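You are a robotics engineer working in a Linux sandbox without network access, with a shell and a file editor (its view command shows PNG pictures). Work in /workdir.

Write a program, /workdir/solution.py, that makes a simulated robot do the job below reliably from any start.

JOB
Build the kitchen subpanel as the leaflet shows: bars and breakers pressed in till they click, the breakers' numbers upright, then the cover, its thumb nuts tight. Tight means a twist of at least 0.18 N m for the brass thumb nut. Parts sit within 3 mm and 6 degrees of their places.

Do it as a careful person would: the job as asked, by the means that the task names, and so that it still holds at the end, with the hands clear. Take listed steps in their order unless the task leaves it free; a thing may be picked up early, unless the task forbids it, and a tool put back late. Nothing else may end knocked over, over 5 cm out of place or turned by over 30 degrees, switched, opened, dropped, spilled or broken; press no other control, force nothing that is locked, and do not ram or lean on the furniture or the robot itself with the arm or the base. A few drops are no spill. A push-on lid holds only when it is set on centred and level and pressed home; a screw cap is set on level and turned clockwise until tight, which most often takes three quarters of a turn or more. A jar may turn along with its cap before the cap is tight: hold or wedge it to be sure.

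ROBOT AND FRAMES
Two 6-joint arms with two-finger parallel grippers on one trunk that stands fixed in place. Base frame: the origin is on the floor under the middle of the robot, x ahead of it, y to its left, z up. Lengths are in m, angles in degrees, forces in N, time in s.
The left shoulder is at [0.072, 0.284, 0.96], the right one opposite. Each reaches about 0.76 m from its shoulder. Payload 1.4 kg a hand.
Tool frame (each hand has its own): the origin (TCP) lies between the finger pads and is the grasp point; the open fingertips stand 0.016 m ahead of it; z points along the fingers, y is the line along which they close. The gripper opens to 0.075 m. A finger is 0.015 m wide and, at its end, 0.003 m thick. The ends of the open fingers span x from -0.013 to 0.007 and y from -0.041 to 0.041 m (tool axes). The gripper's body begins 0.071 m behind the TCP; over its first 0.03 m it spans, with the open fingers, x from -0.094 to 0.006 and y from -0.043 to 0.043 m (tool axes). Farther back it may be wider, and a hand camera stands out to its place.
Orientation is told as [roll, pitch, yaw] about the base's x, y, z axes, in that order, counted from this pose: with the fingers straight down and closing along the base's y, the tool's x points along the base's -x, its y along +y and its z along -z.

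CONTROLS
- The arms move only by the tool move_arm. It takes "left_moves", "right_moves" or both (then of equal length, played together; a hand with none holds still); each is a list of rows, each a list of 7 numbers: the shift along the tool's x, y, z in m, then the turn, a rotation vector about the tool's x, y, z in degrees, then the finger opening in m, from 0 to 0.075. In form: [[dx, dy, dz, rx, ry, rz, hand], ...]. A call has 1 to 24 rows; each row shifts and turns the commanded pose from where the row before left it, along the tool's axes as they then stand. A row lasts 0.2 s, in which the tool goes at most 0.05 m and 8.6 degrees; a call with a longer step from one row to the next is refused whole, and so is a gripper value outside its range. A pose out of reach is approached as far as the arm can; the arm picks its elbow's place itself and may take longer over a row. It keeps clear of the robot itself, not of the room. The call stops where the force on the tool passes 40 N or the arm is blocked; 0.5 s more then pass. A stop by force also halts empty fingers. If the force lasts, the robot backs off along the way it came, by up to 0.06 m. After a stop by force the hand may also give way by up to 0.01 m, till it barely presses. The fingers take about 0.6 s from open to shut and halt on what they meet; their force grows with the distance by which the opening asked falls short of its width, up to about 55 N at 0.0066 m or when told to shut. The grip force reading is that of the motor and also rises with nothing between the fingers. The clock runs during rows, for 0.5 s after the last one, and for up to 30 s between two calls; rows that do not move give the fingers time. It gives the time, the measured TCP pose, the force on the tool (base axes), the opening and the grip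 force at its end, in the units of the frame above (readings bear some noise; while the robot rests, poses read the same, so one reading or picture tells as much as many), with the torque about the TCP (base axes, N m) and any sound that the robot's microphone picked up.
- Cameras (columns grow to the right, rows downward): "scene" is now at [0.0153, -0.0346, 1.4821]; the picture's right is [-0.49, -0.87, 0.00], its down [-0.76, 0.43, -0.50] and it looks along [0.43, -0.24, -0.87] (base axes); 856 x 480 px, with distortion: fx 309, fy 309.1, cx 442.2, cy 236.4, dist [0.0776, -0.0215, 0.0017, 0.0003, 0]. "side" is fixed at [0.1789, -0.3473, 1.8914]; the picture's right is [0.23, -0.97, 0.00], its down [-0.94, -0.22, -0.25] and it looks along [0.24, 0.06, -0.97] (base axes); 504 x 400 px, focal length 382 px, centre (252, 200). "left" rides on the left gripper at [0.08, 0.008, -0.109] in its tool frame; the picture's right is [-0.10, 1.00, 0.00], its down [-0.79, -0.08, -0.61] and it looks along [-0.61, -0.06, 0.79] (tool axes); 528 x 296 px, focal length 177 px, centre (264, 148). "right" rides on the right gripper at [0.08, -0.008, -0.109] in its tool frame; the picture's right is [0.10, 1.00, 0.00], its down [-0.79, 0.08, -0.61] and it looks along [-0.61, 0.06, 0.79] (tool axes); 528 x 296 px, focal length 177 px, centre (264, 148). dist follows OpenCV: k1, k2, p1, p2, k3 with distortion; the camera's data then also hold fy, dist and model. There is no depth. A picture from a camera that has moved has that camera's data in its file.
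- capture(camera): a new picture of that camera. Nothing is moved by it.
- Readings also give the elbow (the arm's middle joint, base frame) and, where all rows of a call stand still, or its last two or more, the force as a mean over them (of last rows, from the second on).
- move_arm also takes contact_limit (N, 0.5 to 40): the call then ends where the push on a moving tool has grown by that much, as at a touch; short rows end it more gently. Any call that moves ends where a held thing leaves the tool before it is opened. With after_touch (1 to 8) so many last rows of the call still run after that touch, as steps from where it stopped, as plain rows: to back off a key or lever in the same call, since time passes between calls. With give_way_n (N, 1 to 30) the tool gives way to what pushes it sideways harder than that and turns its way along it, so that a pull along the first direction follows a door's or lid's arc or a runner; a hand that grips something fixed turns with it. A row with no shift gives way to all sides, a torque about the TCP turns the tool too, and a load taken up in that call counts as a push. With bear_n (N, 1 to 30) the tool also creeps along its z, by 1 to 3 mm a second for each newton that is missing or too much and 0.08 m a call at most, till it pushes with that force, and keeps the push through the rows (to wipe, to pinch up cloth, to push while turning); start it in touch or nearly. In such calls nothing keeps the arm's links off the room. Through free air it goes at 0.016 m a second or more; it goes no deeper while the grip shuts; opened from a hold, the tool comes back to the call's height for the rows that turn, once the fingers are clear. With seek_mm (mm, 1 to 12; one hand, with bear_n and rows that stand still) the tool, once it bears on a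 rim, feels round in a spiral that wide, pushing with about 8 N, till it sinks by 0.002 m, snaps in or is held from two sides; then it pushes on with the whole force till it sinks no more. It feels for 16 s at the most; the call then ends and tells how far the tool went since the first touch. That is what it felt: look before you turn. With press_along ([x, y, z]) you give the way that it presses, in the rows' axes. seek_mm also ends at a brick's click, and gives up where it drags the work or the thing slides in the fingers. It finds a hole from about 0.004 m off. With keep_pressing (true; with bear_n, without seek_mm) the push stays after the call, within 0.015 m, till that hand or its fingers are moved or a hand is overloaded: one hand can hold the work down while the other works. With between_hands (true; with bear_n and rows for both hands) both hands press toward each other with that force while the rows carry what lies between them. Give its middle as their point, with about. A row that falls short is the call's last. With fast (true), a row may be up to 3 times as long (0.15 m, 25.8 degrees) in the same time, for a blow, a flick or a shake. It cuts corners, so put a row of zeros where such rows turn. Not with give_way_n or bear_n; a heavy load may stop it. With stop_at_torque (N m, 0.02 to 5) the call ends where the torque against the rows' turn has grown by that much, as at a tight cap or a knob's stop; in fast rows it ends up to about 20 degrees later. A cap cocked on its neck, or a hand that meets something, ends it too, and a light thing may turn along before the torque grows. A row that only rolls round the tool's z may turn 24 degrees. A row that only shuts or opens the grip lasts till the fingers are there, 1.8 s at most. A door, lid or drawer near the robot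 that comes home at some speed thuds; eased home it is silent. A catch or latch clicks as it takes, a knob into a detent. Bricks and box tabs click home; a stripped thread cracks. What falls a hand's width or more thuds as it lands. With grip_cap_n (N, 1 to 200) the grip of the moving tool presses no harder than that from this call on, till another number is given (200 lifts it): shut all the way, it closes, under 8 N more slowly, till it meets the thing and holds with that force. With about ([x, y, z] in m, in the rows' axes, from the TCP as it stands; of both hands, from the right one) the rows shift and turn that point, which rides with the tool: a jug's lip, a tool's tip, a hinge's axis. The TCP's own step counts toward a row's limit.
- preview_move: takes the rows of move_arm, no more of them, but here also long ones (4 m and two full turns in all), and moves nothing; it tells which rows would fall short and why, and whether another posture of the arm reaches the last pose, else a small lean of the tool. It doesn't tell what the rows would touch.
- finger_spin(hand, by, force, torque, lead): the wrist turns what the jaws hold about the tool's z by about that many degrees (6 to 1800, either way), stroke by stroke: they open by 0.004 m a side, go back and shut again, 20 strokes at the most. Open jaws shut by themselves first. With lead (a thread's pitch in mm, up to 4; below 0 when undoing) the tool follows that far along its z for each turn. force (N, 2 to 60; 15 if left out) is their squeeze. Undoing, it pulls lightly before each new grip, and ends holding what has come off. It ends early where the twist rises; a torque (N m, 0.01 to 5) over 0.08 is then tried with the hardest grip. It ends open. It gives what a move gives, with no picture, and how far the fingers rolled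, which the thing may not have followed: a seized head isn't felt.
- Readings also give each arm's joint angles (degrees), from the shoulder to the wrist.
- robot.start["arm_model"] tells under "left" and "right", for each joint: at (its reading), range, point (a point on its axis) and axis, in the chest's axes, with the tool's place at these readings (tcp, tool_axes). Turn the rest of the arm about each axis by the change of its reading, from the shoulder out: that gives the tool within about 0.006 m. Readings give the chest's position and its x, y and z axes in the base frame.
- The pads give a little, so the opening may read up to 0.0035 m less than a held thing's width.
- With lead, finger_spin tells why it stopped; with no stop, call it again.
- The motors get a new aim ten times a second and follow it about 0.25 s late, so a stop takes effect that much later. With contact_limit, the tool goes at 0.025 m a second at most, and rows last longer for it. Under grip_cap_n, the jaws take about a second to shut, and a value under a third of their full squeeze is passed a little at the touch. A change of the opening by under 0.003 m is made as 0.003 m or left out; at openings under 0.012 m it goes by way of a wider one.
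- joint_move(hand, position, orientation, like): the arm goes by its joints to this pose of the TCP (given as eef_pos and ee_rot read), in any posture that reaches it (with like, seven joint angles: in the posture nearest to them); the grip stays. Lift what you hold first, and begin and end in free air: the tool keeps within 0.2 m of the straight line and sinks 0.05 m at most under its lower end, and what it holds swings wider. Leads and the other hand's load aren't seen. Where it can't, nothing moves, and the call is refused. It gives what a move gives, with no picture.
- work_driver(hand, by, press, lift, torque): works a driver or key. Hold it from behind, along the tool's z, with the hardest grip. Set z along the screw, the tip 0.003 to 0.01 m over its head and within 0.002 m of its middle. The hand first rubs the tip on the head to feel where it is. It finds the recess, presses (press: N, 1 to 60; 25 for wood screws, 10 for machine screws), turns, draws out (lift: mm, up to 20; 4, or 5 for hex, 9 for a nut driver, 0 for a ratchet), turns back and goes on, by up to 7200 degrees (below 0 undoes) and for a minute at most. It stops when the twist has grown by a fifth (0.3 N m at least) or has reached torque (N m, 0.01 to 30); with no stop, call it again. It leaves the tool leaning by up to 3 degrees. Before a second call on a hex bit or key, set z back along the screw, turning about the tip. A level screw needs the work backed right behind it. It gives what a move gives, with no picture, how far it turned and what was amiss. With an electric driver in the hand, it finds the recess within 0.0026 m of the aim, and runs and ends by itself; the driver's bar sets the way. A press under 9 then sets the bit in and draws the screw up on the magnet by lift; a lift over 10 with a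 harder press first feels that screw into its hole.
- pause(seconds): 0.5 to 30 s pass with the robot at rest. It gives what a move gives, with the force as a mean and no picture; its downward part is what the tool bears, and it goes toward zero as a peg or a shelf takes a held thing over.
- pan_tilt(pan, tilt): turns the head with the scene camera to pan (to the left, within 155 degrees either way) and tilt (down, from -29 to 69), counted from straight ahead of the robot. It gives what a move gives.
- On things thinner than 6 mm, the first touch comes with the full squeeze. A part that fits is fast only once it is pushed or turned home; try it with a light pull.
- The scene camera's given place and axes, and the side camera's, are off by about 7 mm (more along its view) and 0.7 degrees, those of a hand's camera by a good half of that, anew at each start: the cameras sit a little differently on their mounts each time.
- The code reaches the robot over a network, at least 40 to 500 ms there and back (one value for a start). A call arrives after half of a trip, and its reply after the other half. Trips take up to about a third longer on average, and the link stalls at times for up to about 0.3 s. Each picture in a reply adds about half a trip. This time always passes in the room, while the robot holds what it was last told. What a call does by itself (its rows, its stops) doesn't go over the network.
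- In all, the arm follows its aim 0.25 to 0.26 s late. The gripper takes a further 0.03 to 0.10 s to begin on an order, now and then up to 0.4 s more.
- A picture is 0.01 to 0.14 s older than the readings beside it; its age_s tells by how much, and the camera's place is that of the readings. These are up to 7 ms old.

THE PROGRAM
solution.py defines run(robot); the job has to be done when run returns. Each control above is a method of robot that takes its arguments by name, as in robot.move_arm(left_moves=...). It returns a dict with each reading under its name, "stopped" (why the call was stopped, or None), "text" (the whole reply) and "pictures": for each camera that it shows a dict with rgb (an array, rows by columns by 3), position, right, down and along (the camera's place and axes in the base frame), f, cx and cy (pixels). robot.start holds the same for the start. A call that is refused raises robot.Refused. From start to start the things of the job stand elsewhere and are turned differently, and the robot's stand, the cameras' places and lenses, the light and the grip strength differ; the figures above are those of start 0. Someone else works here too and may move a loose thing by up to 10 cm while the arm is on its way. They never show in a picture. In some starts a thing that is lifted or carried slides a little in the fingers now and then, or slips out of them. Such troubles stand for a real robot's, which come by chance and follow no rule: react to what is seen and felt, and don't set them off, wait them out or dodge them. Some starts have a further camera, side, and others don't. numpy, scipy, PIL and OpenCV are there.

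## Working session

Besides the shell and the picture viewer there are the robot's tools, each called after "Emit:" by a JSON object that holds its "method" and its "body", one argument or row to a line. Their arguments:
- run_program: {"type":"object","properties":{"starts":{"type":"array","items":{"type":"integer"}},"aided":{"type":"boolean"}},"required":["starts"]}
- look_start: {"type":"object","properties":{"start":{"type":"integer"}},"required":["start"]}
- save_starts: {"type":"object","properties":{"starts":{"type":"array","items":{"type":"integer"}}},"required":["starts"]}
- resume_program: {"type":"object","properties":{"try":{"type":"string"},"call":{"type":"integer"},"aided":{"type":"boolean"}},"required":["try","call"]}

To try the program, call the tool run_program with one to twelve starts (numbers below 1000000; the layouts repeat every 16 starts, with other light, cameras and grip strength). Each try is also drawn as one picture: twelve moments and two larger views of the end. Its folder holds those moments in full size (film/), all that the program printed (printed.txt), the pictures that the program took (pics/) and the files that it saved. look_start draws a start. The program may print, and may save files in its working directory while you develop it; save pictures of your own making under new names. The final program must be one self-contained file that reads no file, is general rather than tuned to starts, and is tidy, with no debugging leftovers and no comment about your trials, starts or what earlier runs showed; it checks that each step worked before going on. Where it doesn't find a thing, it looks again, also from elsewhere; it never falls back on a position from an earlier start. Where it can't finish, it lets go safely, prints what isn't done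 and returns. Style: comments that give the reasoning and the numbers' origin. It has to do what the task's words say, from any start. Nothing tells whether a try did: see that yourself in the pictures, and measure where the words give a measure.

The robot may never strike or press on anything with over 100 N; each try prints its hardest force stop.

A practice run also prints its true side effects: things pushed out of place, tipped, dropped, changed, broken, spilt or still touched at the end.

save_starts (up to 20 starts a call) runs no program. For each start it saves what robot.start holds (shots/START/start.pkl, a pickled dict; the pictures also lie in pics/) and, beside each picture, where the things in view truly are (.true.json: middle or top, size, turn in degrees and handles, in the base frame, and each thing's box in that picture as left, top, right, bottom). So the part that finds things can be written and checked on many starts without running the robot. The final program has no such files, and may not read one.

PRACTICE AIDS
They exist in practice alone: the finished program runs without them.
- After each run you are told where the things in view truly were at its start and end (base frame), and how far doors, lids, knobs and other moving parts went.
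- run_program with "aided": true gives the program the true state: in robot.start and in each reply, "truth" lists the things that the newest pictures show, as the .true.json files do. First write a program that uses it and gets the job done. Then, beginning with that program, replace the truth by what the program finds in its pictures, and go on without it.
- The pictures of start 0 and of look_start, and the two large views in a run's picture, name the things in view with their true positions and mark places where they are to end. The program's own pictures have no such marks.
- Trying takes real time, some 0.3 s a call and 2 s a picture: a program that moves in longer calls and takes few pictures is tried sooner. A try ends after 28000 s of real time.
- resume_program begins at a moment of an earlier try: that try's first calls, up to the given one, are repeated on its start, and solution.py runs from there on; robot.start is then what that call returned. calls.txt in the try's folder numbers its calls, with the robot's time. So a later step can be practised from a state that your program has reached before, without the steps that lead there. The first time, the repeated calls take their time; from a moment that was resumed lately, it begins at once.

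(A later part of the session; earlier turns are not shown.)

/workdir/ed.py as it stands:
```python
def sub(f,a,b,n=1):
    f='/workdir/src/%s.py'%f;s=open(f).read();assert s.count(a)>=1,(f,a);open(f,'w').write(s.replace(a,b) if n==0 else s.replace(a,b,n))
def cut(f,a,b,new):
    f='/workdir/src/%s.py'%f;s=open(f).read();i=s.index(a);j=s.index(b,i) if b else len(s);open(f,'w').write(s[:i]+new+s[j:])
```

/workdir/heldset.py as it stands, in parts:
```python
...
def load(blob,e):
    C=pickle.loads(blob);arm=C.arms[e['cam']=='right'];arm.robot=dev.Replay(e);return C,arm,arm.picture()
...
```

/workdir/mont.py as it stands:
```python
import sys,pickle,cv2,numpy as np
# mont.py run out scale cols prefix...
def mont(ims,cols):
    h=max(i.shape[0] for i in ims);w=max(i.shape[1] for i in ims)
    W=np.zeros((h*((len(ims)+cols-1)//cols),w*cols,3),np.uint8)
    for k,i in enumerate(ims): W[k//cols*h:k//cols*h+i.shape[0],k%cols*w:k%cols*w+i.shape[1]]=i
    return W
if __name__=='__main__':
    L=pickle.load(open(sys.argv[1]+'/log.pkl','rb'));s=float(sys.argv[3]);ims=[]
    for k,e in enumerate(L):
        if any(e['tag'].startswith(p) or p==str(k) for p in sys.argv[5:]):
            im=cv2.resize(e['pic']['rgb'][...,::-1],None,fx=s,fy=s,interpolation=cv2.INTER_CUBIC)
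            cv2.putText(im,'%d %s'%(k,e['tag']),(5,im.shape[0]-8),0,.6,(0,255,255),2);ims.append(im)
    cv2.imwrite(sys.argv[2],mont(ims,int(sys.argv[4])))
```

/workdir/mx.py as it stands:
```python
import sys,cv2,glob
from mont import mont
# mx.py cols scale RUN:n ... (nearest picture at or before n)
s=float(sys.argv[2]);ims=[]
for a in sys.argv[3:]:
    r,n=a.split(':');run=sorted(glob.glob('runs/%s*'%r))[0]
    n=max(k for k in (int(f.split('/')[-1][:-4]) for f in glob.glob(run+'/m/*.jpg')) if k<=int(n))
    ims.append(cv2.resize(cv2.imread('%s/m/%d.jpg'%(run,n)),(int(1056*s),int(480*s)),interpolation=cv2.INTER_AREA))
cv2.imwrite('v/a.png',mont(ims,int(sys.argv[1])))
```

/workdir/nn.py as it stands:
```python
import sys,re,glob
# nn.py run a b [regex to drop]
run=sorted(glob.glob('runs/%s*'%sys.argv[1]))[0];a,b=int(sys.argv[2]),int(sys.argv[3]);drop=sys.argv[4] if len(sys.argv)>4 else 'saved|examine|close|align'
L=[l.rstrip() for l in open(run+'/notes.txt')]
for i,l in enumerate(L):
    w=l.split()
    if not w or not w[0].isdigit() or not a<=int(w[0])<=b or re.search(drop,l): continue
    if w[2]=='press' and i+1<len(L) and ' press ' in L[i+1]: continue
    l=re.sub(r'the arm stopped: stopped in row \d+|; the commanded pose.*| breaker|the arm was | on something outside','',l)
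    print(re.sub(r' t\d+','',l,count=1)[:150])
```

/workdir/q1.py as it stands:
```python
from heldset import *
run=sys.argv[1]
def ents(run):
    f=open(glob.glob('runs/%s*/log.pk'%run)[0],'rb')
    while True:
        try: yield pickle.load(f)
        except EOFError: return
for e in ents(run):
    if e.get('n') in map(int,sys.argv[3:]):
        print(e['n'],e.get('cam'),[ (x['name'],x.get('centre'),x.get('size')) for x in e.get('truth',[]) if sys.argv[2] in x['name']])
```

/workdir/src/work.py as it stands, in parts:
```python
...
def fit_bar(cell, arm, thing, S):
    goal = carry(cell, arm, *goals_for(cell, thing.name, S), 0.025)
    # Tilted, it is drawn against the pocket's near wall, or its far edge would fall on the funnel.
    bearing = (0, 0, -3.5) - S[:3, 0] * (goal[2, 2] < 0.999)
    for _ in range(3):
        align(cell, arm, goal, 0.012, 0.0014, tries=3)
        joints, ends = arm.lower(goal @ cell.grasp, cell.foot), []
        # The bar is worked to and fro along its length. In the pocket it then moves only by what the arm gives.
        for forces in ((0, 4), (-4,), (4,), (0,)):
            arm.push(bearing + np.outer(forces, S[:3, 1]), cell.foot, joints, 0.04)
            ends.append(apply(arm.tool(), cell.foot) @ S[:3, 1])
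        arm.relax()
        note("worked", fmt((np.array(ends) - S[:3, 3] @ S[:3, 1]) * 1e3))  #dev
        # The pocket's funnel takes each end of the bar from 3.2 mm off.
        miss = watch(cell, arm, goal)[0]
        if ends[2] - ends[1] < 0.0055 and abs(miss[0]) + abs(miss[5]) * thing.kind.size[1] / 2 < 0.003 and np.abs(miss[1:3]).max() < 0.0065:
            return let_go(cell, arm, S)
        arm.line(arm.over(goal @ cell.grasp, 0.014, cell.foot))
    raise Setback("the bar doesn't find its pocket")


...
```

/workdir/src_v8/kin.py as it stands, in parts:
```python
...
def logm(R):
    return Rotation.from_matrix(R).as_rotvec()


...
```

```bash
cd /workdir; python - <<'E'
from ed import *
sub('work','''    bearing = (0, 0, -3.5) - S[:3, 0] * (goal[2, 2] < 0.999)
''','''    tilted = goal[2, 2] < 0.999
    bearing = (0, 0, -3.5) - 2 * tilted * S[:3, 0]
''')
sub('work','''        if ends[2] - ends[1] < 0.0055 and abs(miss[0]) + abs(miss[5]) * thing.kind.size[1] / 2 < 0.003 and np.abs(miss[1:3]).max() < 0.0065:''',
'''        across = abs(miss[0] - 0.001 * tilted) + abs(miss[5]) * thing.kind.size[1] / 2
        if ends[2] - ends[1] < 0.0085 and across < 0.0035 and np.abs(miss[1:3]).max() < 0.007:''')
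E
python nn.py 040_start23 245 440 "saved|carry|down|close" | cut -c1-190 | head -90
```

```text
245 watch [0.2 0.6 1.3 0.6 0.2 -0.1] held 0.65 [0.2 0.2 0.2 0.0 -0.7 0.2]  1703 0.68 T[-0.2 -0.5 -0.3]
247 fingertip cost 3.4
250 seated [0.6 0.3 1.2 -0.2 -0.8 0.0] [0.96] [0.76] True left lean 10 T[-0.4 -0.3 -0.2]
255 press 14.4 [0.02 -0.00 -1.00] [-3.3 0.4] [14 14 14 14 14] None snap
257 next neutral bar 3.3 1.6
257 plan neutral bar U[665 -131]-rx30/30-U
261 examine neutral bar [0.70] [0.36] [863] 0 True [0 1 0 0 0 -0]
269 gripped [-7.1 0.4 -0.0 -0.1 -2.3 -0.2] w 0.0 of 14.0, open 34 [-11 -5 21]
271 SETBACK neutral bar the fingers missed
273 next neutral bar 4.6 2.1
273 plan neutral bar U[665 -130]-rx30/30-U
276 examine neutral bar [0.71 1.10 0.74 0.74] [0.43 0.74 0.61 0.60] [1056] 1 True [19 -21 7 -2 -90 -2]
276 replan [19.6 -20.2 7.0 -1.9 -90.0 -1.9] inf
276 next neutral bar inf inf
276 drag neutral bar 0.7 right [703 -106] [-30 0]
279 examine neutral bar [0.63] [0.68] [2327] 0 True [0 0 0 0 0 0]
279 examine green [0.70 0.75] [0.38 0.26] [15050] 0 True [3 -2 0 0 0 1]
279 examine blue [0.87 0.84 0.86 0.83 0.84 0.87 0.83 0.86] [0.35 0.32 0.35 0.32 0.34 0.34 0.32 0.34] [7314] 0 True [-1 0 1 -0 2 -0]
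288 examine neutral bar [-0.49 0.52 0.35 0.20] [0.30 0.66 0.12 0.57] [2242] 1 True [0 -27 11 -8 0 -0]
288 next neutral bar 7.1 1.5
288 plan neutral bar S[679 -116]-rz50/40-E-rx50/40-U-lx20/20-U
291 examine neutral bar [1.02] [0.78] [2370] 0 True [0 -1 -1 0 0 0]
297 gripped [-0.3 0.6 1.2 0.7 -0.3 0.0] w 23.2 of 24.0, open 30 [0 0 20]
301 watch [13.5 -10.2 26.7 -4.4 -4.7 -0.2] held 0.51 [0.2 0.2 -0.2 0.3 -0.5 0.4]  0 0.00 T[3.3 0.2 2.6]
308 next neutral bar 3.4 0.0
308 plan neutral bar E[363 -463]-rx50/40-U-lx20/20-U
311 examine neutral bar [-0.09 -0.01 -0.71] [0.35 0.26 0.22] [1183] 0 False [-1 0 -6 0 0 0]
311 examine neutral bar [-0.09 0.01 0.10] [0.35 0.30 0.30] [873] 2 False [-6 0 -32 -11 0 -180]
317 find neutral bar False 8 [-100 -30 35 89 -19 -19]
334 find neutral bar False 3 [-82 -16 35 61 -81 -81]
351 find neutral bar False 2 [-216 -696 7 -2 90 2]
351 next neutral bar 5.0 0.1
351 plan neutral bar S[357 -594]-rz40/50-E-lx50/40-U
354 examine neutral bar [-1.39] [0.02] [1103] 0 False [0 -0 -4 1 0 -0]
354 examine neutral bar [-1.39 0.19 0.39 0.28] [0.02 0.05 0.05 0.08] [6249] 3 False [-28 105 28 -79 79 63]
360 find neutral bar False 8 [-170 -493 0 0 0 149]
377 find neutral bar True 3 [-90 -30 32 23 -26 5]
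377 next neutral bar 1.7 0.2
377 plan neutral bar U[470 67]-lx26/20-U
381 examine neutral bar [-0.14] [0.52] [571] 0 False [-2 1 0 -1 3 -1]
381 examine neutral bar [-0.14] [0.52] [571] 0 False [-2 1 0 -1 3 -1]
387 find neutral bar False 8 [-194 -583 35 11 -122 -122]
404 find neutral bar True 1 [-176 226 -1 28 -28 85]
404 next neutral bar 2.8 1.0
404 plan neutral bar U[390 320]-lx40/20-U
408 examine neutral bar [0.34] [0.14] [945] 0 False [-4 -1 -3 -1 0 -0]
408 examine neutral bar [0.34 -1.05 -0.91] [0.14 0.03 0.05] [945] 0 False [-4 -1 -3 -1 0 -0]
414 find neutral bar False 4 [-175 379 3 41 -26 48]
431 find neutral bar False 3 [-174 385 8 45 -43 63]
```

```bash
cd /workdir; python mx.py 2 0.9 040_start23:261 040_start23:276 040_start23:279 040_start23:311 040_start23:317 040_start23:381; python q1.py 040_start23 neutral 261 276 288 311
```

```text
261 right [('short neutral bar', [0.482, 0.158, 0.766], [0.07, 0.014, 0.024]), ('short neutral bar', [0.662, -0.121, 0.737], [0.07, 0.014, 0.024])]
276 right [('short neutral bar', [0.482, 0.158, 0.766], [0.07, 0.014, 0.024]), ('short neutral bar', [0.666, -0.114, 0.737], [0.07, 0.014, 0.024])]
288 right [('short neutral bar', [0.482, 0.158, 0.766], [0.07, 0.014, 0.024]), ('short neutral bar', [0.666, -0.114, 0.737], [0.07, 0.014, 0.024])]
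311 right [('short neutral bar', [0.482, 0.158, 0.766], [0.07, 0.014, 0.024]), ('short neutral bar', [0.356, -0.462, 0.765], [0.07, 0.014, 0.024])]
```

View /workdir/v/a.png

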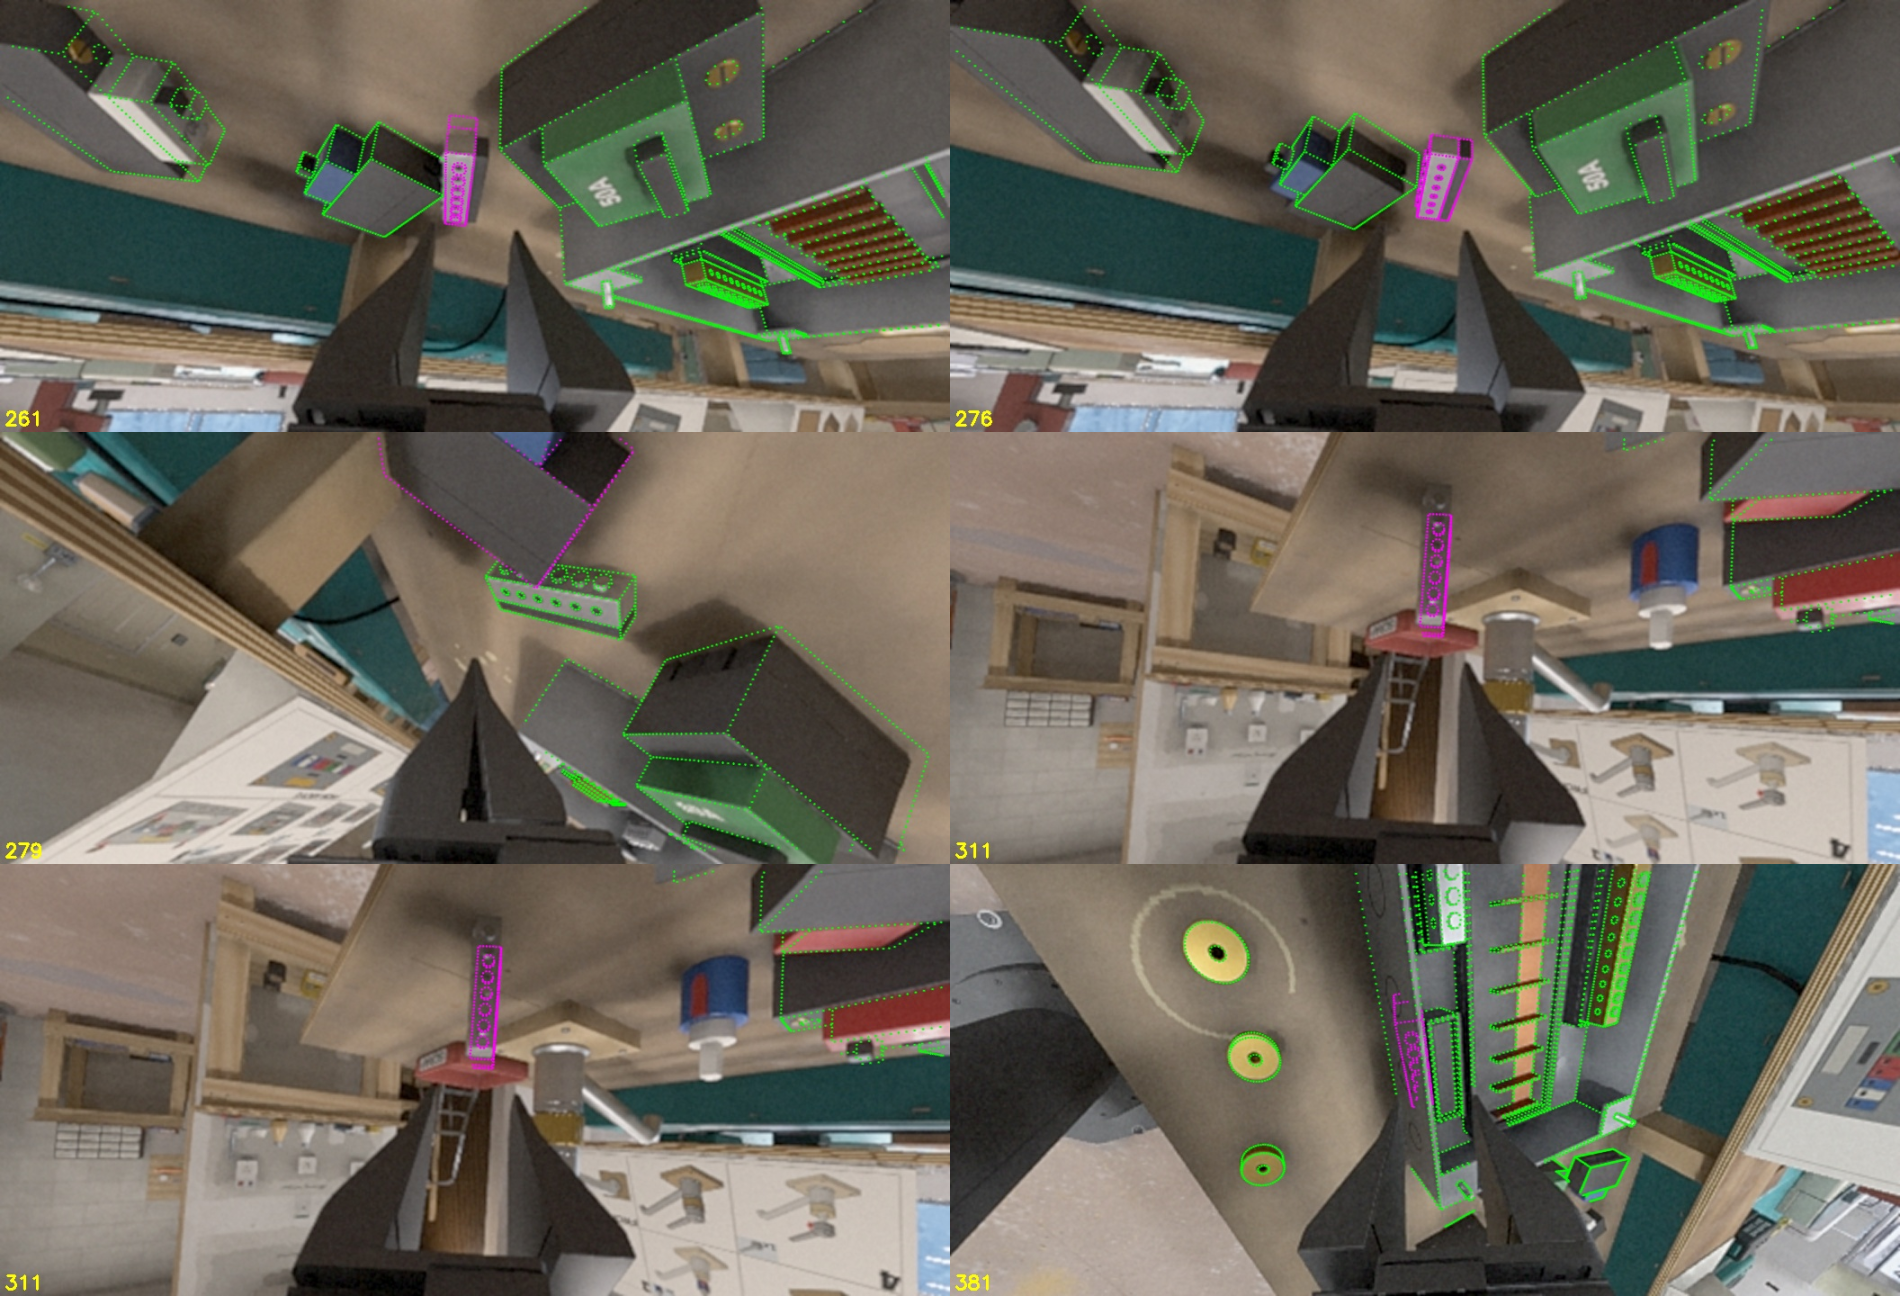

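```bash
cd /workdir; cat src/colours.py src/edges.py; cat > q2.py <<'E'
from heldset import *
def ents(run):
    f=open(glob.glob('runs/%s*/log.pk'%run)[0],'rb')
    while True:
        try: yield pickle.load(f)
        except EOFError: return
if __name__=='__main__':
  for e in ents(sys.argv[1]):
    if e.get('call')=='capture' and e['n']==int(sys.argv[2]):
        x0,y0,x1,y1=map(int,sys.argv[3:7]);im=e['pic']['rgb'][y0:y1,x0:x1,::-1];s=900/max(im.shape[:2])
        cv2.imwrite('v/a.png',(255*(cv2.resize(im,None,fx=s,fy=s,interpolation=cv2.INTER_CUBIC)/255.)**.7).astype('uint8'))
E
python q2.py 040_start23 311 220 15 330 130; python - <<'E'
from heldset import *
C=pickle.load(open('runs/040_start23/c/308.cell','rb'));print(C.box[:3,3],logm(C.box[:3,:3]),[ (t.name,t.middle) for t in C.things if 'neutral' in t.name],[np.round(np.r_[np.degrees(a.bias[:6]),a.bias[6:]*1e3],1) for a in C.arms])
E
```

```text
from grips import *


def tints(rgb):
    """Brightness and two tints, as logarithms; the offset keeps the grain of dark pixels down."""
    return np.log(np.asarray(rgb, np.float32) + 6) @ np.array([[1 / 3, 1, 0], [1 / 3, -1, 1], [1 / 3, 0, -1]], np.float32)


def bench_colour(pixels):
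    """The bench's colour among pixels of it and of parts: in any light it is the warmest that covers much."""
    if len(pixels) < 300:
        return COLOURS[0, 0]
    warmth = tints(pixels) @ (0, 1, 1)
    return np.median(pixels[np.abs(warmth - np.percentile(warmth, 75, method="lower")) < 0.13], 0)


def likeness(seen, colour, brightness, grain, fading):
    """How likely these tints are for a colour. Shade and glare change brightness and a tint's strength, but hardly which it is."""
    mean = tints(colour)
    tint = mean * (0, 1, 1)
    spread = np.diag([brightness] + [grain + 0.05 * np.linalg.norm(tint)] * 2) ** 2 + fading ** 2 * np.outer(tint, tint)
    z = (seen - mean) @ np.linalg.cholesky(np.linalg.inv(spread)).astype(np.float32)
    q = 1 / (1 + np.einsum("...k,...k", z, z) / 5)
    return (q * q) * (q * q) / np.float32(np.linalg.det(spread) ** 0.5)


def weigh_colours(cam, bench):
    """Gives the camera its odds: per pixel, for each paint on top and on a side, from -1 (surely not) to 1 (just so)."""
    picture = tints(cv2.GaussianBlur(cam.image, (0, 0), 0.6)) - tints(bench) + tints(COLOURS[0, 0])
    cam.odds = np.zeros((cam.h, cam.w, 2 * len(PAINTS)), np.float16)
    for seen, odds in zip(np.array_split(picture, 8), np.array_split(cam.odds, 8)):
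        likes = np.stack([likeness(seen, *args) for top, side in COLOURS for args in ((top, 0.25, 0.025, 0.2), (side, 0.35, 0.05, 0.25))], -1)
        likes[..., 0] = likeness(seen, COLOURS[0, 0], 0.3, 0.015, 0.08)
        # Brass that mirrors a lamp is too bright for the camera, and pales.
        likes[..., 2 * PAINTS.index("brass")] += likeness(seen, (260, 255, 175), 0.2, 0.05, 0.4)
        # Tin mirrors whatever is round it, and so comes in any grey.
        likes[..., 2 * PAINTS.index("tin"):][..., :2] += np.stack([likeness(seen, np.array((1.03, 1, 0.98)) * grey, 0.3, 0.03, 0.2)
                                                                   for grey in (115, 60)], -1)
        # A nut's polished top is as often dark as its side is bright.
        likes[..., -2:] = 0.75 * likes[..., 2 * PAINTS.index("brass"):][..., :2].sum(2, keepdims=True)
        usual = 0.4 * likes[..., :1] + 0.6 * likes.mean(2, keepdims=True)
        odds[:] = (likes - usual) / (likes + usual)


def cover_up(mask, cam, solids):
    """Marks the pixels that the solids, given as (blocks, pose), cover."""
    corners = np.indices((2, 2, 2)).reshape(3, -1).T
    for blocks, T in solids:
        for lo, hi, *_ in blocks:
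            # Long blocks go in pieces, since the lens bends their outline and a part of them may lie behind the camera.
            cuts = ((hi - lo) / 0.16).astype(int) + 1
            cells = np.indices(cuts).reshape(3, -1).T[:, None] + corners
            Q = apply(inv(cam.T) @ T, lo + cells * (hi - lo) / cuts)
            for uv in cam.pixels(Q[Q[..., 2].max(1) > 0.02]).clip(-8000, 8000):
                cv2.fillConvexPoly(mask, cv2.convexHull((uv * 4).astype(np.int32)), 1, shift=2)
    return mask


def foremost(poses, scores, count, apart):
    """The poses with the highest scores, leaving out those nearer than apart (m) and 30 degrees to a better one."""
    best, scores = [], scores.copy()
    while len(best) < count and np.isfinite(scores.max()):
        best.append(poses[scores.argmax()])
        scores[(np.abs(poses - best[-1])[:, :3] < (0.5, 0.5, 0.5, apart)).all((1, 2))] = -np.inf
    return np.array(best)


class Look:
    """What a shape looks like from each of 218 directions: points spread evenly over its outline, with their paints.

    The first MARKS of them lie on its telltale paint."""
    MARKS, POINTS = 32, 112

    def __init__(self, shape, paint):
        self.shape, self.paint = shape, PAINTS.index(paint)
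        self.middle, self.radius = (shape.low + shape.high) / 2, np.linalg.norm(shape.high - shape.low) / 2
        self.points, self.paints = np.zeros((343, self.POINTS, 3), np.float32), np.zeros((343, self.POINTS), int)
        self.areas, self.normals = np.zeros((343, self.POINTS), np.float32), np.zeros_like(self.points)
        n = np.arange(2500)
        spiral = self.radius * np.sqrt(n / len(n))[:, None] * np.c_[np.cos(2.39996 * n), np.sin(2.39996 * n)]
        for k, cell in enumerate(np.indices((7, 7, 7)).reshape(3, -1).T - 3):
            if np.abs(cell).max() == 3:
                eye = self.middle + cell / np.linalg.norm(cell)
                rays = self.middle + spiral @ scipy.linalg.null_space(cell[None]).T - eye
                dist, paints, normals = shape.cast(eye, rays)
                for marks, span in ((True, slice(self.MARKS)), (False, slice(self.MARKS, None))):
                    hits = np.nonzero(np.isfinite(dist) & ((paints == self.paint) == marks))[0]
                    if len(hits):
                        some = hits[np.linspace(0, len(hits) - 1, len(self.paints[k, span])).astype(int)]
                        self.points[k, span], self.paints[k, span] = eye + rays[some] * dist[some, None], paints[some]
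                        self.normals[k, span] = normals[some]
                        self.areas[k, span] = np.pi * self.radius ** 2 * len(hits) / len(n) / len(some)

    def direction(self, eyes):
        v = eyes - self.middle
        return ((3 * v / np.abs(v).max(-1, keepdims=True)).round().astype(int) + 3) @ (49, 7, 1)

    def score(self, cams, poses):
        """Per pose: how much of the pictures bears it out, less what speaks against it, and how much of it is in view."""
        scores, shown = np.zeros(len(poses)), np.zeros(len(poses))
        for cam in cams:
            T = (inv(cam.T) @ poses).astype(np.float32)
            mid = apply(T, self.middle[None])[:, 0]
            near = np.nonzero((mid[:, 2] > 0.03) & (np.abs(cam.pixels(mid) - cam.c) < cam.c + 20).all(1))[0]
            k = self.direction(inv(T[near])[:, :3, 3])
            Q = apply(T[near], self.points[k])
            u, v = np.moveaxis((cam.pixels(Q) + 0.5).astype(np.int32), -1, 0)
            inside = (u >= 0) & (u < cam.w) & (v >= 0) & (v < cam.h)
            u, v = u * inside, v * inside
            # Near pictures count for more than far ones, and the telltale paint for three times its area.
            weights = self.areas[k] * inside * (Q[..., 2] < cam.free[v, u]) * (cam.f[0] / np.linalg.norm(mid[near], axis=1))[:, None]
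            weights[:, :self.MARKS] *= 3
            side = (self.normals[k] @ poses[near, 2, :3, None].astype(np.float32))[..., 0] < 0.5
            scores[near] += (weights * (cam.odds[v, u, 2 * self.paints[k] + side] - cam.explained[v, u])).sum(1)
            shown[near] += weights.sum(1)
        return scores, shown

    def seeds(self, cams, rests, count, rng):
        """Resting poses that put a point of the telltale paint on a pixel that looks like it."""
        masks = [cv2.morphologyEx(((cam.odds[..., 2 * self.paint] - cam.explained > 0.4) & (cam.free > 0)).astype(np.uint8),
                                  cv2.MORPH_OPEN, np.ones((2, 2))) for cam in cams]
        shares, found = np.sqrt([mask.sum() for mask in masks]), [np.zeros((0, 4, 4))]
        for cam, mask, share in zip(cams, masks, shares):
            if share:
                n = int(count * share / shares.sum()) + 1
                uv = rng.choice(np.argwhere(mask)[:, ::-1], n)
                T = pose((0, 0, BENCH), rot(2, rng.uniform(-np.pi, np.pi, n))) @ rng.choice(rests, n)
                k = self.direction(self.middle - (cam.rays(uv)[:, None] @ T[:, :3, :3])[:, 0])
                P = apply(T, self.points[k, rng.integers(self.MARKS, size=n)][:, None])[:, 0]
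                found.append(pose(cam.on_plane(uv, P[:, 2]) - P) @ T)
        return np.concatenate(found)

    def climb(self, cams, poses, rng, keep=6, normal=(0, 0, 1)):
        """Takes the best few poses that are well apart to the nearest summits, within the plane of this normal (zero: freely).

        Returns poses, scores and agreements."""
        along = np.outer(normal, normal)
        freedom = scipy.linalg.block_diag(np.eye(3) - along, 1.5 / self.radius * (along if along.any() else np.eye(3)))
        best = foremost(poses, self.score(cams, poses)[0], keep, self.radius / 2)
        for step in self.radius * np.array([0.16, 0.12, 0.08, 0.05, 0.03, 0.015]):
            moves = rng.normal(size=(len(best), 40, 6)) * step * (np.arange(40) > 0)[:, None] @ freedom
            mid, turns = apply(best, self.middle[None]), Rotation.from_rotvec(moves[..., 3:].reshape(-1, 3)).as_matrix()
            tried = pose(mid + moves[..., :3], turns.reshape(-1, 40, 3, 3)) @ pose(-mid) @ best[:, None]
            scores = self.score(cams, tried.reshape(-1, 4, 4))[0].reshape(len(best), -1)
            best = tried[np.arange(len(best)), scores.argmax(1)]
        scores, shown = self.score(cams, best)
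        order = np.argsort(-scores)
        return best[order], scores[order], (scores / (shown + 1e-9))[order]


TELLTALE = {"cover": "yellow", "green breaker": "green", "red breaker": "red", "blue breaker": "blue", "white breaker": "white",
            "ground bar": "brass", "neutral bar": "tin", "thumb nut": "nut"}


@functools.cache
def look_of(name):
    return Look(KINDS[name].shape, TELLTALE[name])
from shapes import *


def sample(image, uv):
    """Bilinear samples of an image at pixel positions."""
    flat = np.asarray(uv, np.float32).reshape(-1, 2)
    padded = np.zeros(((len(flat) // 1024 + 1) * 1024, 2), np.float32)
    padded[:len(flat)] = flat
    out = cv2.remap(image, padded.reshape(-1, 1024, 2), None, cv2.INTER_LINEAR, borderMode=cv2.BORDER_REPLICATE)
    return out.reshape(len(padded), -1)[:len(flat)].reshape(uv.shape[:-1] + image.shape[2:])


class Edges:
    """The visible edge points of some of the things in a picture, and how they move with the poses."""

    def __init__(self, cam, things, tracked, bench):
        eye, found = cam.T[:3, 3], []
        for k in tracked:
            shape, T = things[k]
            P, D, owner = shape.edges(apply(inv(T), eye))
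            found.append((P, apply(T, P), D @ T[:3, :3].T, np.full(len(P), k), owner))
        P, X, D, which, owner = (np.concatenate(v) for v in zip(*found))
        Q = apply(inv(cam.T), X)
        uv = cam.pixels(Q)
        t = cam.project(X + 0.001 * D) - uv
        length = np.linalg.norm(t, axis=1) + 1e-9
        ok = (Q[:, 2] > 0.03) & (uv > 3).all(1) & (uv < (cam.w - 4, cam.h - 4)).all(1)
        ok &= length > 0.3 * 0.001 * cam.f[0] / np.maximum(Q[:, 2], 0.03)
        ok[ok] = sample(cam.hidden, uv[ok]) == 0
        rays = X[ok] - eye
        reach = np.linalg.norm(rays, axis=1)
        ok[ok] = cast(eye, rays / reach[:, None], things, bench)[0] > reach - 0.0008
        self.cam, self.things = cam, things
        self.P, self.Q, self.uv, self.which, self.owner = P[ok], Q[ok], uv[ok], which[ok], owner[ok]
        self.tangent = t[ok] / length[ok, None]
        self.normal = self.tangent[:, ::-1] * (-1, 1)
        self.count = len(self.uv)
        if self.count:
            sides, paints = [], []
            for s in (-0.6, 0.6):
                _, paint, up, _ = cast(eye, cam.rays(self.uv + s * self.normal), things, bench)
                sides.append(lit(paint, up)), paints.append(paint)
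            self.paints, self.sides = np.array(paints).T, np.stack(sides, 1)
            # Light changes a face's brightness by a third or so, its hue hardly: trust the hue part of a contrast more.
            contrast = sides[1] - sides[0]
            grey = contrast.mean(1, keepdims=True)
            doubt = 0.3 * np.hypot(sides[0].mean(1), sides[1].mean(1))[:, None]
            trust = grey ** 2 / (grey ** 2 + doubt ** 2)
            expected = 2.5 * (contrast - grey) + grey * trust
            size = np.linalg.norm(expected, axis=1, keepdims=True) + 1e-6
            self.expected, self.sure = expected / size, (size ** 2 / (size ** 2 + 15 ** 2))[:, 0]
            self.sure[(self.paints == PAINTS.index("nut")).any(1)] = 0

    def slopes(self, moved):
        """Pixels across each edge per twist: six columns for the camera, then six for each moved thing."""
        g = np.stack([((self.cam.pixels(self.Q + 1e-5 * e) - self.uv) * self.normal).sum(1) / 1e-5 for e in np.eye(3)], 1)
        columns = [-g, -np.cross(self.Q, g)]
        for k in moved:
            h = g @ (self.cam.T[:3, :3].T @ self.things[k][1][:3, :3]) * (self.which == k)[:, None]
            columns += [h, np.cross(self.P, h)]
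        return np.concatenate(columns, 1)

    def responses(self, reach):
        """How much the picture looks like each edge at half-pixel steps across it."""
        s = np.arange(-2 * reach - 2, 2 * reach + 3) / 2
        at = self.uv[:, None] + s[:, None] * self.normal[:, None]
        lines = [sample(self.cam.image, at + k * self.tangent[:, None]) for k in (-1.2, 0, 1.2)]
        profile = sum(lines) / 3
        g = (profile[:, 3:-1] - profile[:, 1:-3]) * 0.6 + (profile[:, 4:] - profile[:, :-4]) * 0.2
        lengthwise = np.linalg.norm((lines[2] - lines[0])[:, 2:-2], axis=2) / 2.4
        g = 2 * g - g.mean(2, keepdims=True)
        size = np.linalg.norm(g, axis=2)
        signed = np.maximum((g * self.expected[:, None]).sum(2), 0)
        strength = self.sure[:, None] * signed + (1 - self.sure[:, None]) * 0.7 * size
        strength *= size ** 2 / (size ** 2 + 3 * lengthwise ** 2 + 1)
        outside = (at < 0).any(2) | (at > (self.cam.w - 1, self.cam.h - 1)).any(2) | (sample(self.cam.hidden, at) > 0)
        strength[outside[:, 2:-2]] = 0
        return strength

    def peaks(self, reach):
        """Per edge: the offset (pixels) of the best nearby response, and a weight from 0 to 1 for its clearness."""
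        r = self.responses(reach + 1)
        mid = r[:, 1:-1]
        s = (np.arange(mid.shape[1]) - (mid.shape[1] - 1) / 2) / 2
        score = np.where((mid >= r[:, :-2]) & (mid > r[:, 2:]), mid / (mid + 12) * np.exp(-0.5 * (s / (0.6 * reach)) ** 2), 0)
        k, rows = score.argmax(1), np.arange(self.count)
        a, b, c = r[rows, k], r[rows, k + 1], r[rows, k + 2]
        offset = s[k] + 0.25 * (a - c) / np.minimum(a - 2 * b + c, -1e-6)
        good = score[rows, k] > 0
        return np.where(good, offset, 0), good * b * b / (b * b + 8 ** 2)


def search(table, slopes, mean, root, rng):
    """The twist mean + root @ z, z standard normal, that puts the edges on the best responses."""
    table = table / (table + 10)
    peak = np.maximum(table - cv2.blur(table, (13, 1)), 0)
    gain = 1 / np.sqrt(len(table)) * 6
    A, b, rows = (2 * slopes @ root).T.astype(np.float32), 2 * slopes @ mean + (table.shape[1] - 1) / 2, np.arange(len(table))
    pixels = np.sqrt((A ** 2).mean(1)) / 2 + 1e-6
    # Directions that move the edges alike are mixed, so that the steps stay even in the picture.
    spread, axes = np.linalg.eigh(A @ A.T / 4 / len(table))
    z = np.r_[np.zeros((1, len(pixels))), rng.normal(size=(3000, len(pixels)))]
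    for blur in (3.0, 2.2, 1.6, 1.2, 0.8, 0.6, 0.4):
        smooth = np.pad(cv2.GaussianBlur(peak, (0, 1), blur * 1.5) * (1 + blur), ((0, 0), (1, 1)))
        cells = np.clip(z.astype(np.float32) @ A + (b + 1.5).astype(np.float32), 0, smooth.shape[1] - 1).astype(np.int32)
        score = gain * smooth.ravel()[cells + rows * smooth.shape[1]].sum(1) - 0.5 * (z * z).sum(1)
        best = z[np.argsort(-score)[:60]]
        steps = rng.normal(size=(1200, len(pixels))) * np.minimum(0.4 * blur / np.sqrt(np.abs(spread) + 1e-9), 0.3) @ axes.T
        z = np.r_[best, np.tile(best, (20, 1)) + steps]
    return mean + root @ best[0]


class Fit:
    """Moves the camera and the moved things (indices) till the tracked things' edges lie on the picture's.

    root: the prior's spread; the twists of camera and things are root @ z with z standard normal."""

    def __init__(self, cam, things, tracked, moved, root, bench, wide=True):
        rng = np.random.default_rng(0)
        start, self.things = (cam.T, list(things)), list(things)
        # The share of each thing's edges, and of them all, that the picture bears out.
        self.x, self.count, self.share, self.borne = np.zeros(len(root)), 0, np.zeros(len(things)), 0.0
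        self.spread = root @ root.T
        for stage, reach in enumerate(([None, None] if wide else [3]) + [2, 2, 1.5]):
            e = Edges(cam, self.things, tracked, bench)
            if e.count < 8:
                break
            J = e.slopes(moved)
            if reach is None:
                some = rng.permutation(e.count)[:500]
                width = int(np.clip(3 * np.percentile(np.linalg.norm(J @ root, axis=1), 80), 3, 30))
                if stage == 1 and np.abs(J @ self.x).max() < 4:
                    continue
                self.x = self.x + search(e.responses(width)[some].astype(np.float32), J[some], -self.x, root, rng)
            else:
                offset, clear = e.peaks(reach)
                A, b, x = J @ root, offset + J @ self.x, self.x
                for scale in (0.5 * reach, 0.35 * reach, 0.3 * reach):
                    miss = b - J @ x
                    w = clear / (1 + (miss / scale) ** 2) ** 2
                    # Neighbouring points share their errors: count each as good to one pixel only.
                    H = A.T @ (A * w[:, None]) + np.eye(A.shape[1])
                    x = root @ np.linalg.solve(H, A.T @ (w * b))
                self.x, self.spread, self.count, self.edges = x, root @ np.linalg.solve(H, root.T), e.count, e
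                self.miss, self.weight = b - J @ x, w
                hit = clear * (np.abs(self.miss) < 1)
                self.borne = hit.mean()
                self.share = np.bincount(e.which, hit, len(things)) / np.maximum(np.bincount(e.which, minlength=len(things)), 1)
            cam.T = start[0] @ twist(self.x[:6])
            for n, k in enumerate(moved):
                self.things[k] = (things[k][0], things[k][1] @ twist(self.x[6 * n + 6:6 * n + 12]))
[0.5647 0.1006 0.73  ] [ 0.      0.     -0.0055] [('neutral bar', array([0.497, 0.159, 0.766])), ('neutral bar', array([ 0.3628, -0.4628,  0.765 ]))] [array([ 0. ,  0.1,  0.1, -3.9,  0.5, -2. , -1.7, -0.2,  3.8]), array([ 0.1,  0.4, -0.1, -1.9, -1.9, -0.5,  2.3,  5.2,  3.5])]
```

View /workdir/v/a.png

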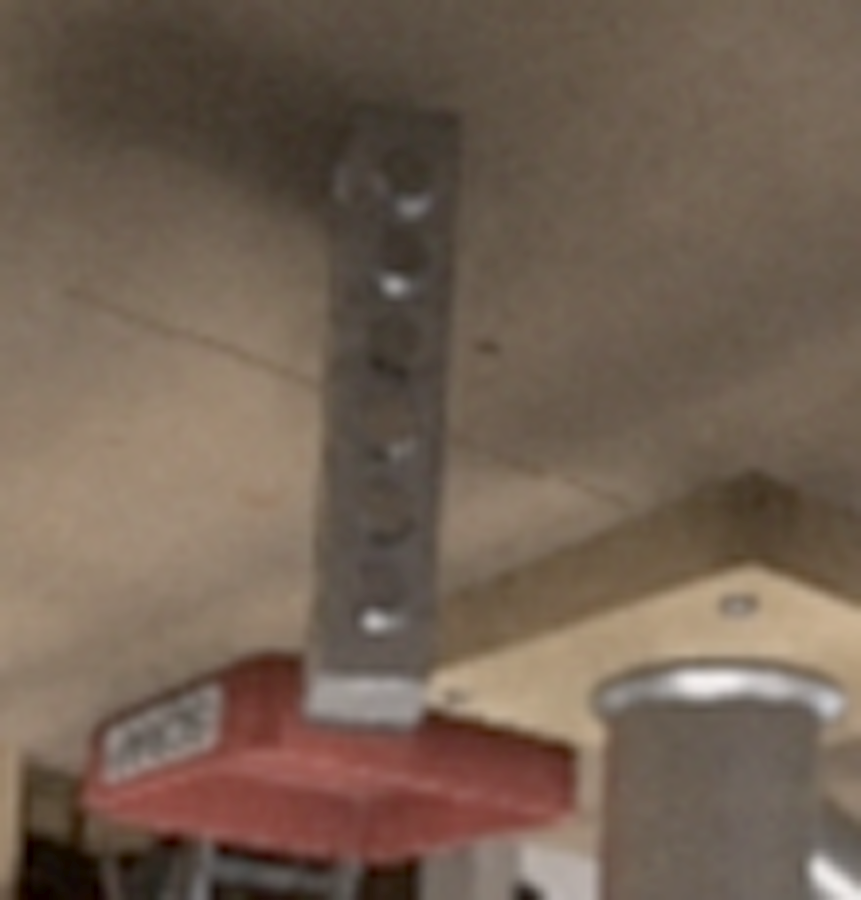

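```bash
cd /workdir; cat > exs.py <<'E'
import re,glob,sys,numpy as np
for f in sorted(glob.glob('runs/%s*/notes.txt'%sys.argv[1])):
    o=[]
    for l in open(f):
        m=re.match(r'(\d+) t\d+ examine (\w+) \w* ?\[(.*?)\] \[(.*?)\] \[(\d+)\] (\d+) (\w+)',l)
        if m:
            g,s=[np.array(m[k].split(),float) for k in (3,4)];k=int(m[6])
            if g[k]+2*s[k]<1.6: o.append('%s:%s%.1f/%.2f%s'%(m[1],m[2][:3],g[k],s[k],'' if m[7]=='True' else '!'))
    print(f[5:16],' '.join(o))
E
python exs.py 040; python ev.py 040_start31 | cut -c1-900;  python ev.py 040_start29 | cut -c1-900; cat src/shapes.py | sed -n 1,45p
```

```text
040_start17 61:gre0.5/0.45 978:neu0.7/0.40
040_start18 
040_start20 
040_start23 45:neu0.2/0.58 54:neu0.3/0.57 153:neu0.6/0.37 157:neu-0.2/0.69 261:neu0.7/0.36 279:gre0.7/0.38 279:blu0.9/0.35 311:neu-0.1/0.35! 311:neu0.1/0.30! 354:neu-1.4/0.02! 354:neu0.3/0.08! 381:neu-0.1/0.52! 381:neu-0.1/0.52! 408:neu0.3/0.14! 408:neu0.3/0.14! 451:neu0.2/0.51 454:neu0.1/0.43! 454:neu0.0/0.47! 481:neu0.2/0.47 492:neu0.2/0.30! 492:neu0.2/0.30! 502:neu0.1/0.52
040_start28 148:gro-0.8/0.11! 148:gro-0.8/0.11!
040_start29 65:gre-1.2/0.04! 65:gre-1.2/0.04! 142:neu-0.2/0.87 219:neu0.1/0.51 222:neu0.3/0.35! 222:neu0.5/0.37 225:neu0.1/0.17! 225:neu0.2/0.18! 234:neu-0.1/0.63
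040_start30 621:neu0.1/0.52
040_start31 192:gro-1.2/0.08! 192:gro-1.2/0.08! 201:neu-0.3/0.63! 480:neu-0.2/0.70 555:neu-0.1/0.55! 555:neu-0.1/0.55! 575:neu-0.0/0.74
040_start31 36:GRSrz50/40Elx40/51U s d 52:GRElx40/51U 69:!camera doesn't see what  d 79:GRElx40/51U s 104:!camera doesn't see what  d 115:GRElx60/36U 177:!bar doesn't find its pocket d 189:GRElx60/36U 198:GRSlz50/40Elx70/28U d 215:GRElx70/28U 278:!bar doesn't find its pocket d 288:GRElx70/28U 354:!bar doesn't find its pocket d 364:GRElx60/36U 418:!bar doesn't find its pocket d 429:GRElx60/36U P13* 474:NEUlx10/10U 477:replan 477:NEUly40/40Ulx10/10U 491:!fingers missed 493:NEUlx40/40Ulx10/10U d 513:NEUlx10/10U P24* 552:NEUly50/50Urx20/20U 561:drag 571:NESry50/40Urx20/20U d 591:NEUrx20/20U P24* 640:end 

040_start29 42:dragx3 87:GRUlx20/23U P21* 139:NEUly40/40Ulx10/10U d 156:NEUlx10/10U P14* 197:NESrz30/60Erx50/40Urx30/30U d 216:NEErx50/40Urx30/30U 219:replan 219:NEErx50/40Urx30/30U 222:replan 222:NEErx50/40Urx30/30U 231:NEErx60/30Urx30/30U d 251:NEUrx30/30U P24* 303:end 

from cam import *

# Each paint's colour (RGB) on a top face and on a side face: medians over many pictures, scaled to one bench colour.
PAINT = dict(bench=((128, 107, 84), (70, 58, 45)), steel=((161, 159, 159), (82, 80, 79)), floor=((91, 90, 90), (45, 45, 45)),
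             black=((82, 78, 77), (32, 29, 28)), body=((90, 86, 84), (38, 34, 30)), hole=((50, 45, 38), (25, 22, 20)),
             red=((192, 82, 76), (84, 30, 24)), blue=((88, 120, 176), (36, 46, 68)), green=((104, 154, 106), (38, 59, 35)),
             white=((220, 213, 207), (99, 92, 84)), tin=((198, 194, 192), (105, 96, 87)), brass=((190, 151, 74), (74, 51, 21)),
             copper=((193, 115, 72), (58, 24, 11)), yellow=((227, 183, 58), (100, 80, 25)), nut=((190, 151, 74), (74, 51, 21)))
PAINTS = list(PAINT)
COLOURS = np.array(list(PAINT.values()), float)


def lit(paint, up):
    """The colour of a paint on faces whose normals point upward by so much."""
    return COLOURS[paint, 1] + (COLOURS[paint, 0] - COLOURS[paint, 1]) * np.maximum(up, 0)[:, None]


def block(paint, x, y, z, axis=-1):
    """A box by its spans in mm (one number: that far either way); with axis, the cylinder inside it."""
    spans = np.array([(-s, s) if np.isscalar(s) else sorted(s) for s in (x, y, z)]) / 1000
    return spans[:, 0], spans[:, 1], PAINTS.index(paint), axis


def disc(paint, x, y, r, z):
    return block(paint, (x - r, x + r), (y - r, y + r), z, 2)


def frame(paint, x, y, z, width):
    """Four blocks that make a rim with these outer spans."""
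    (x0, x1), (y0, y1) = [(-s, s) if np.isscalar(s) else sorted(s) for s in (x, y)]
    return [block(paint, (x0, x0 + width), (y0, y1), z), block(paint, (x1 - width, x1), (y0, y1), z),
            block(paint, (x0 + width, x1 - width), (y0, y0 + width), z),
            block(paint, (x0 + width, x1 - width), (y1 - width, y1), z)]


class Shape:
    """A rigid thing made of blocks, with points along the edges that a camera can see."""

    def __init__(self, blocks, step=0.003):
        self.lo, self.hi, self.paint, self.axis = (np.array(v) for v in zip(*blocks))
        self.low, self.high = self.lo.min(0), self.hi.max(0)
        points, tangents, across, owner = [], [], [], []
        for n, (lo, hi, _, axis) in enumerate(blocks):
            for k in range(3) if axis < 0 else [axis]:
                i, j = (k + 1) % 3, (k + 2) % 3
```

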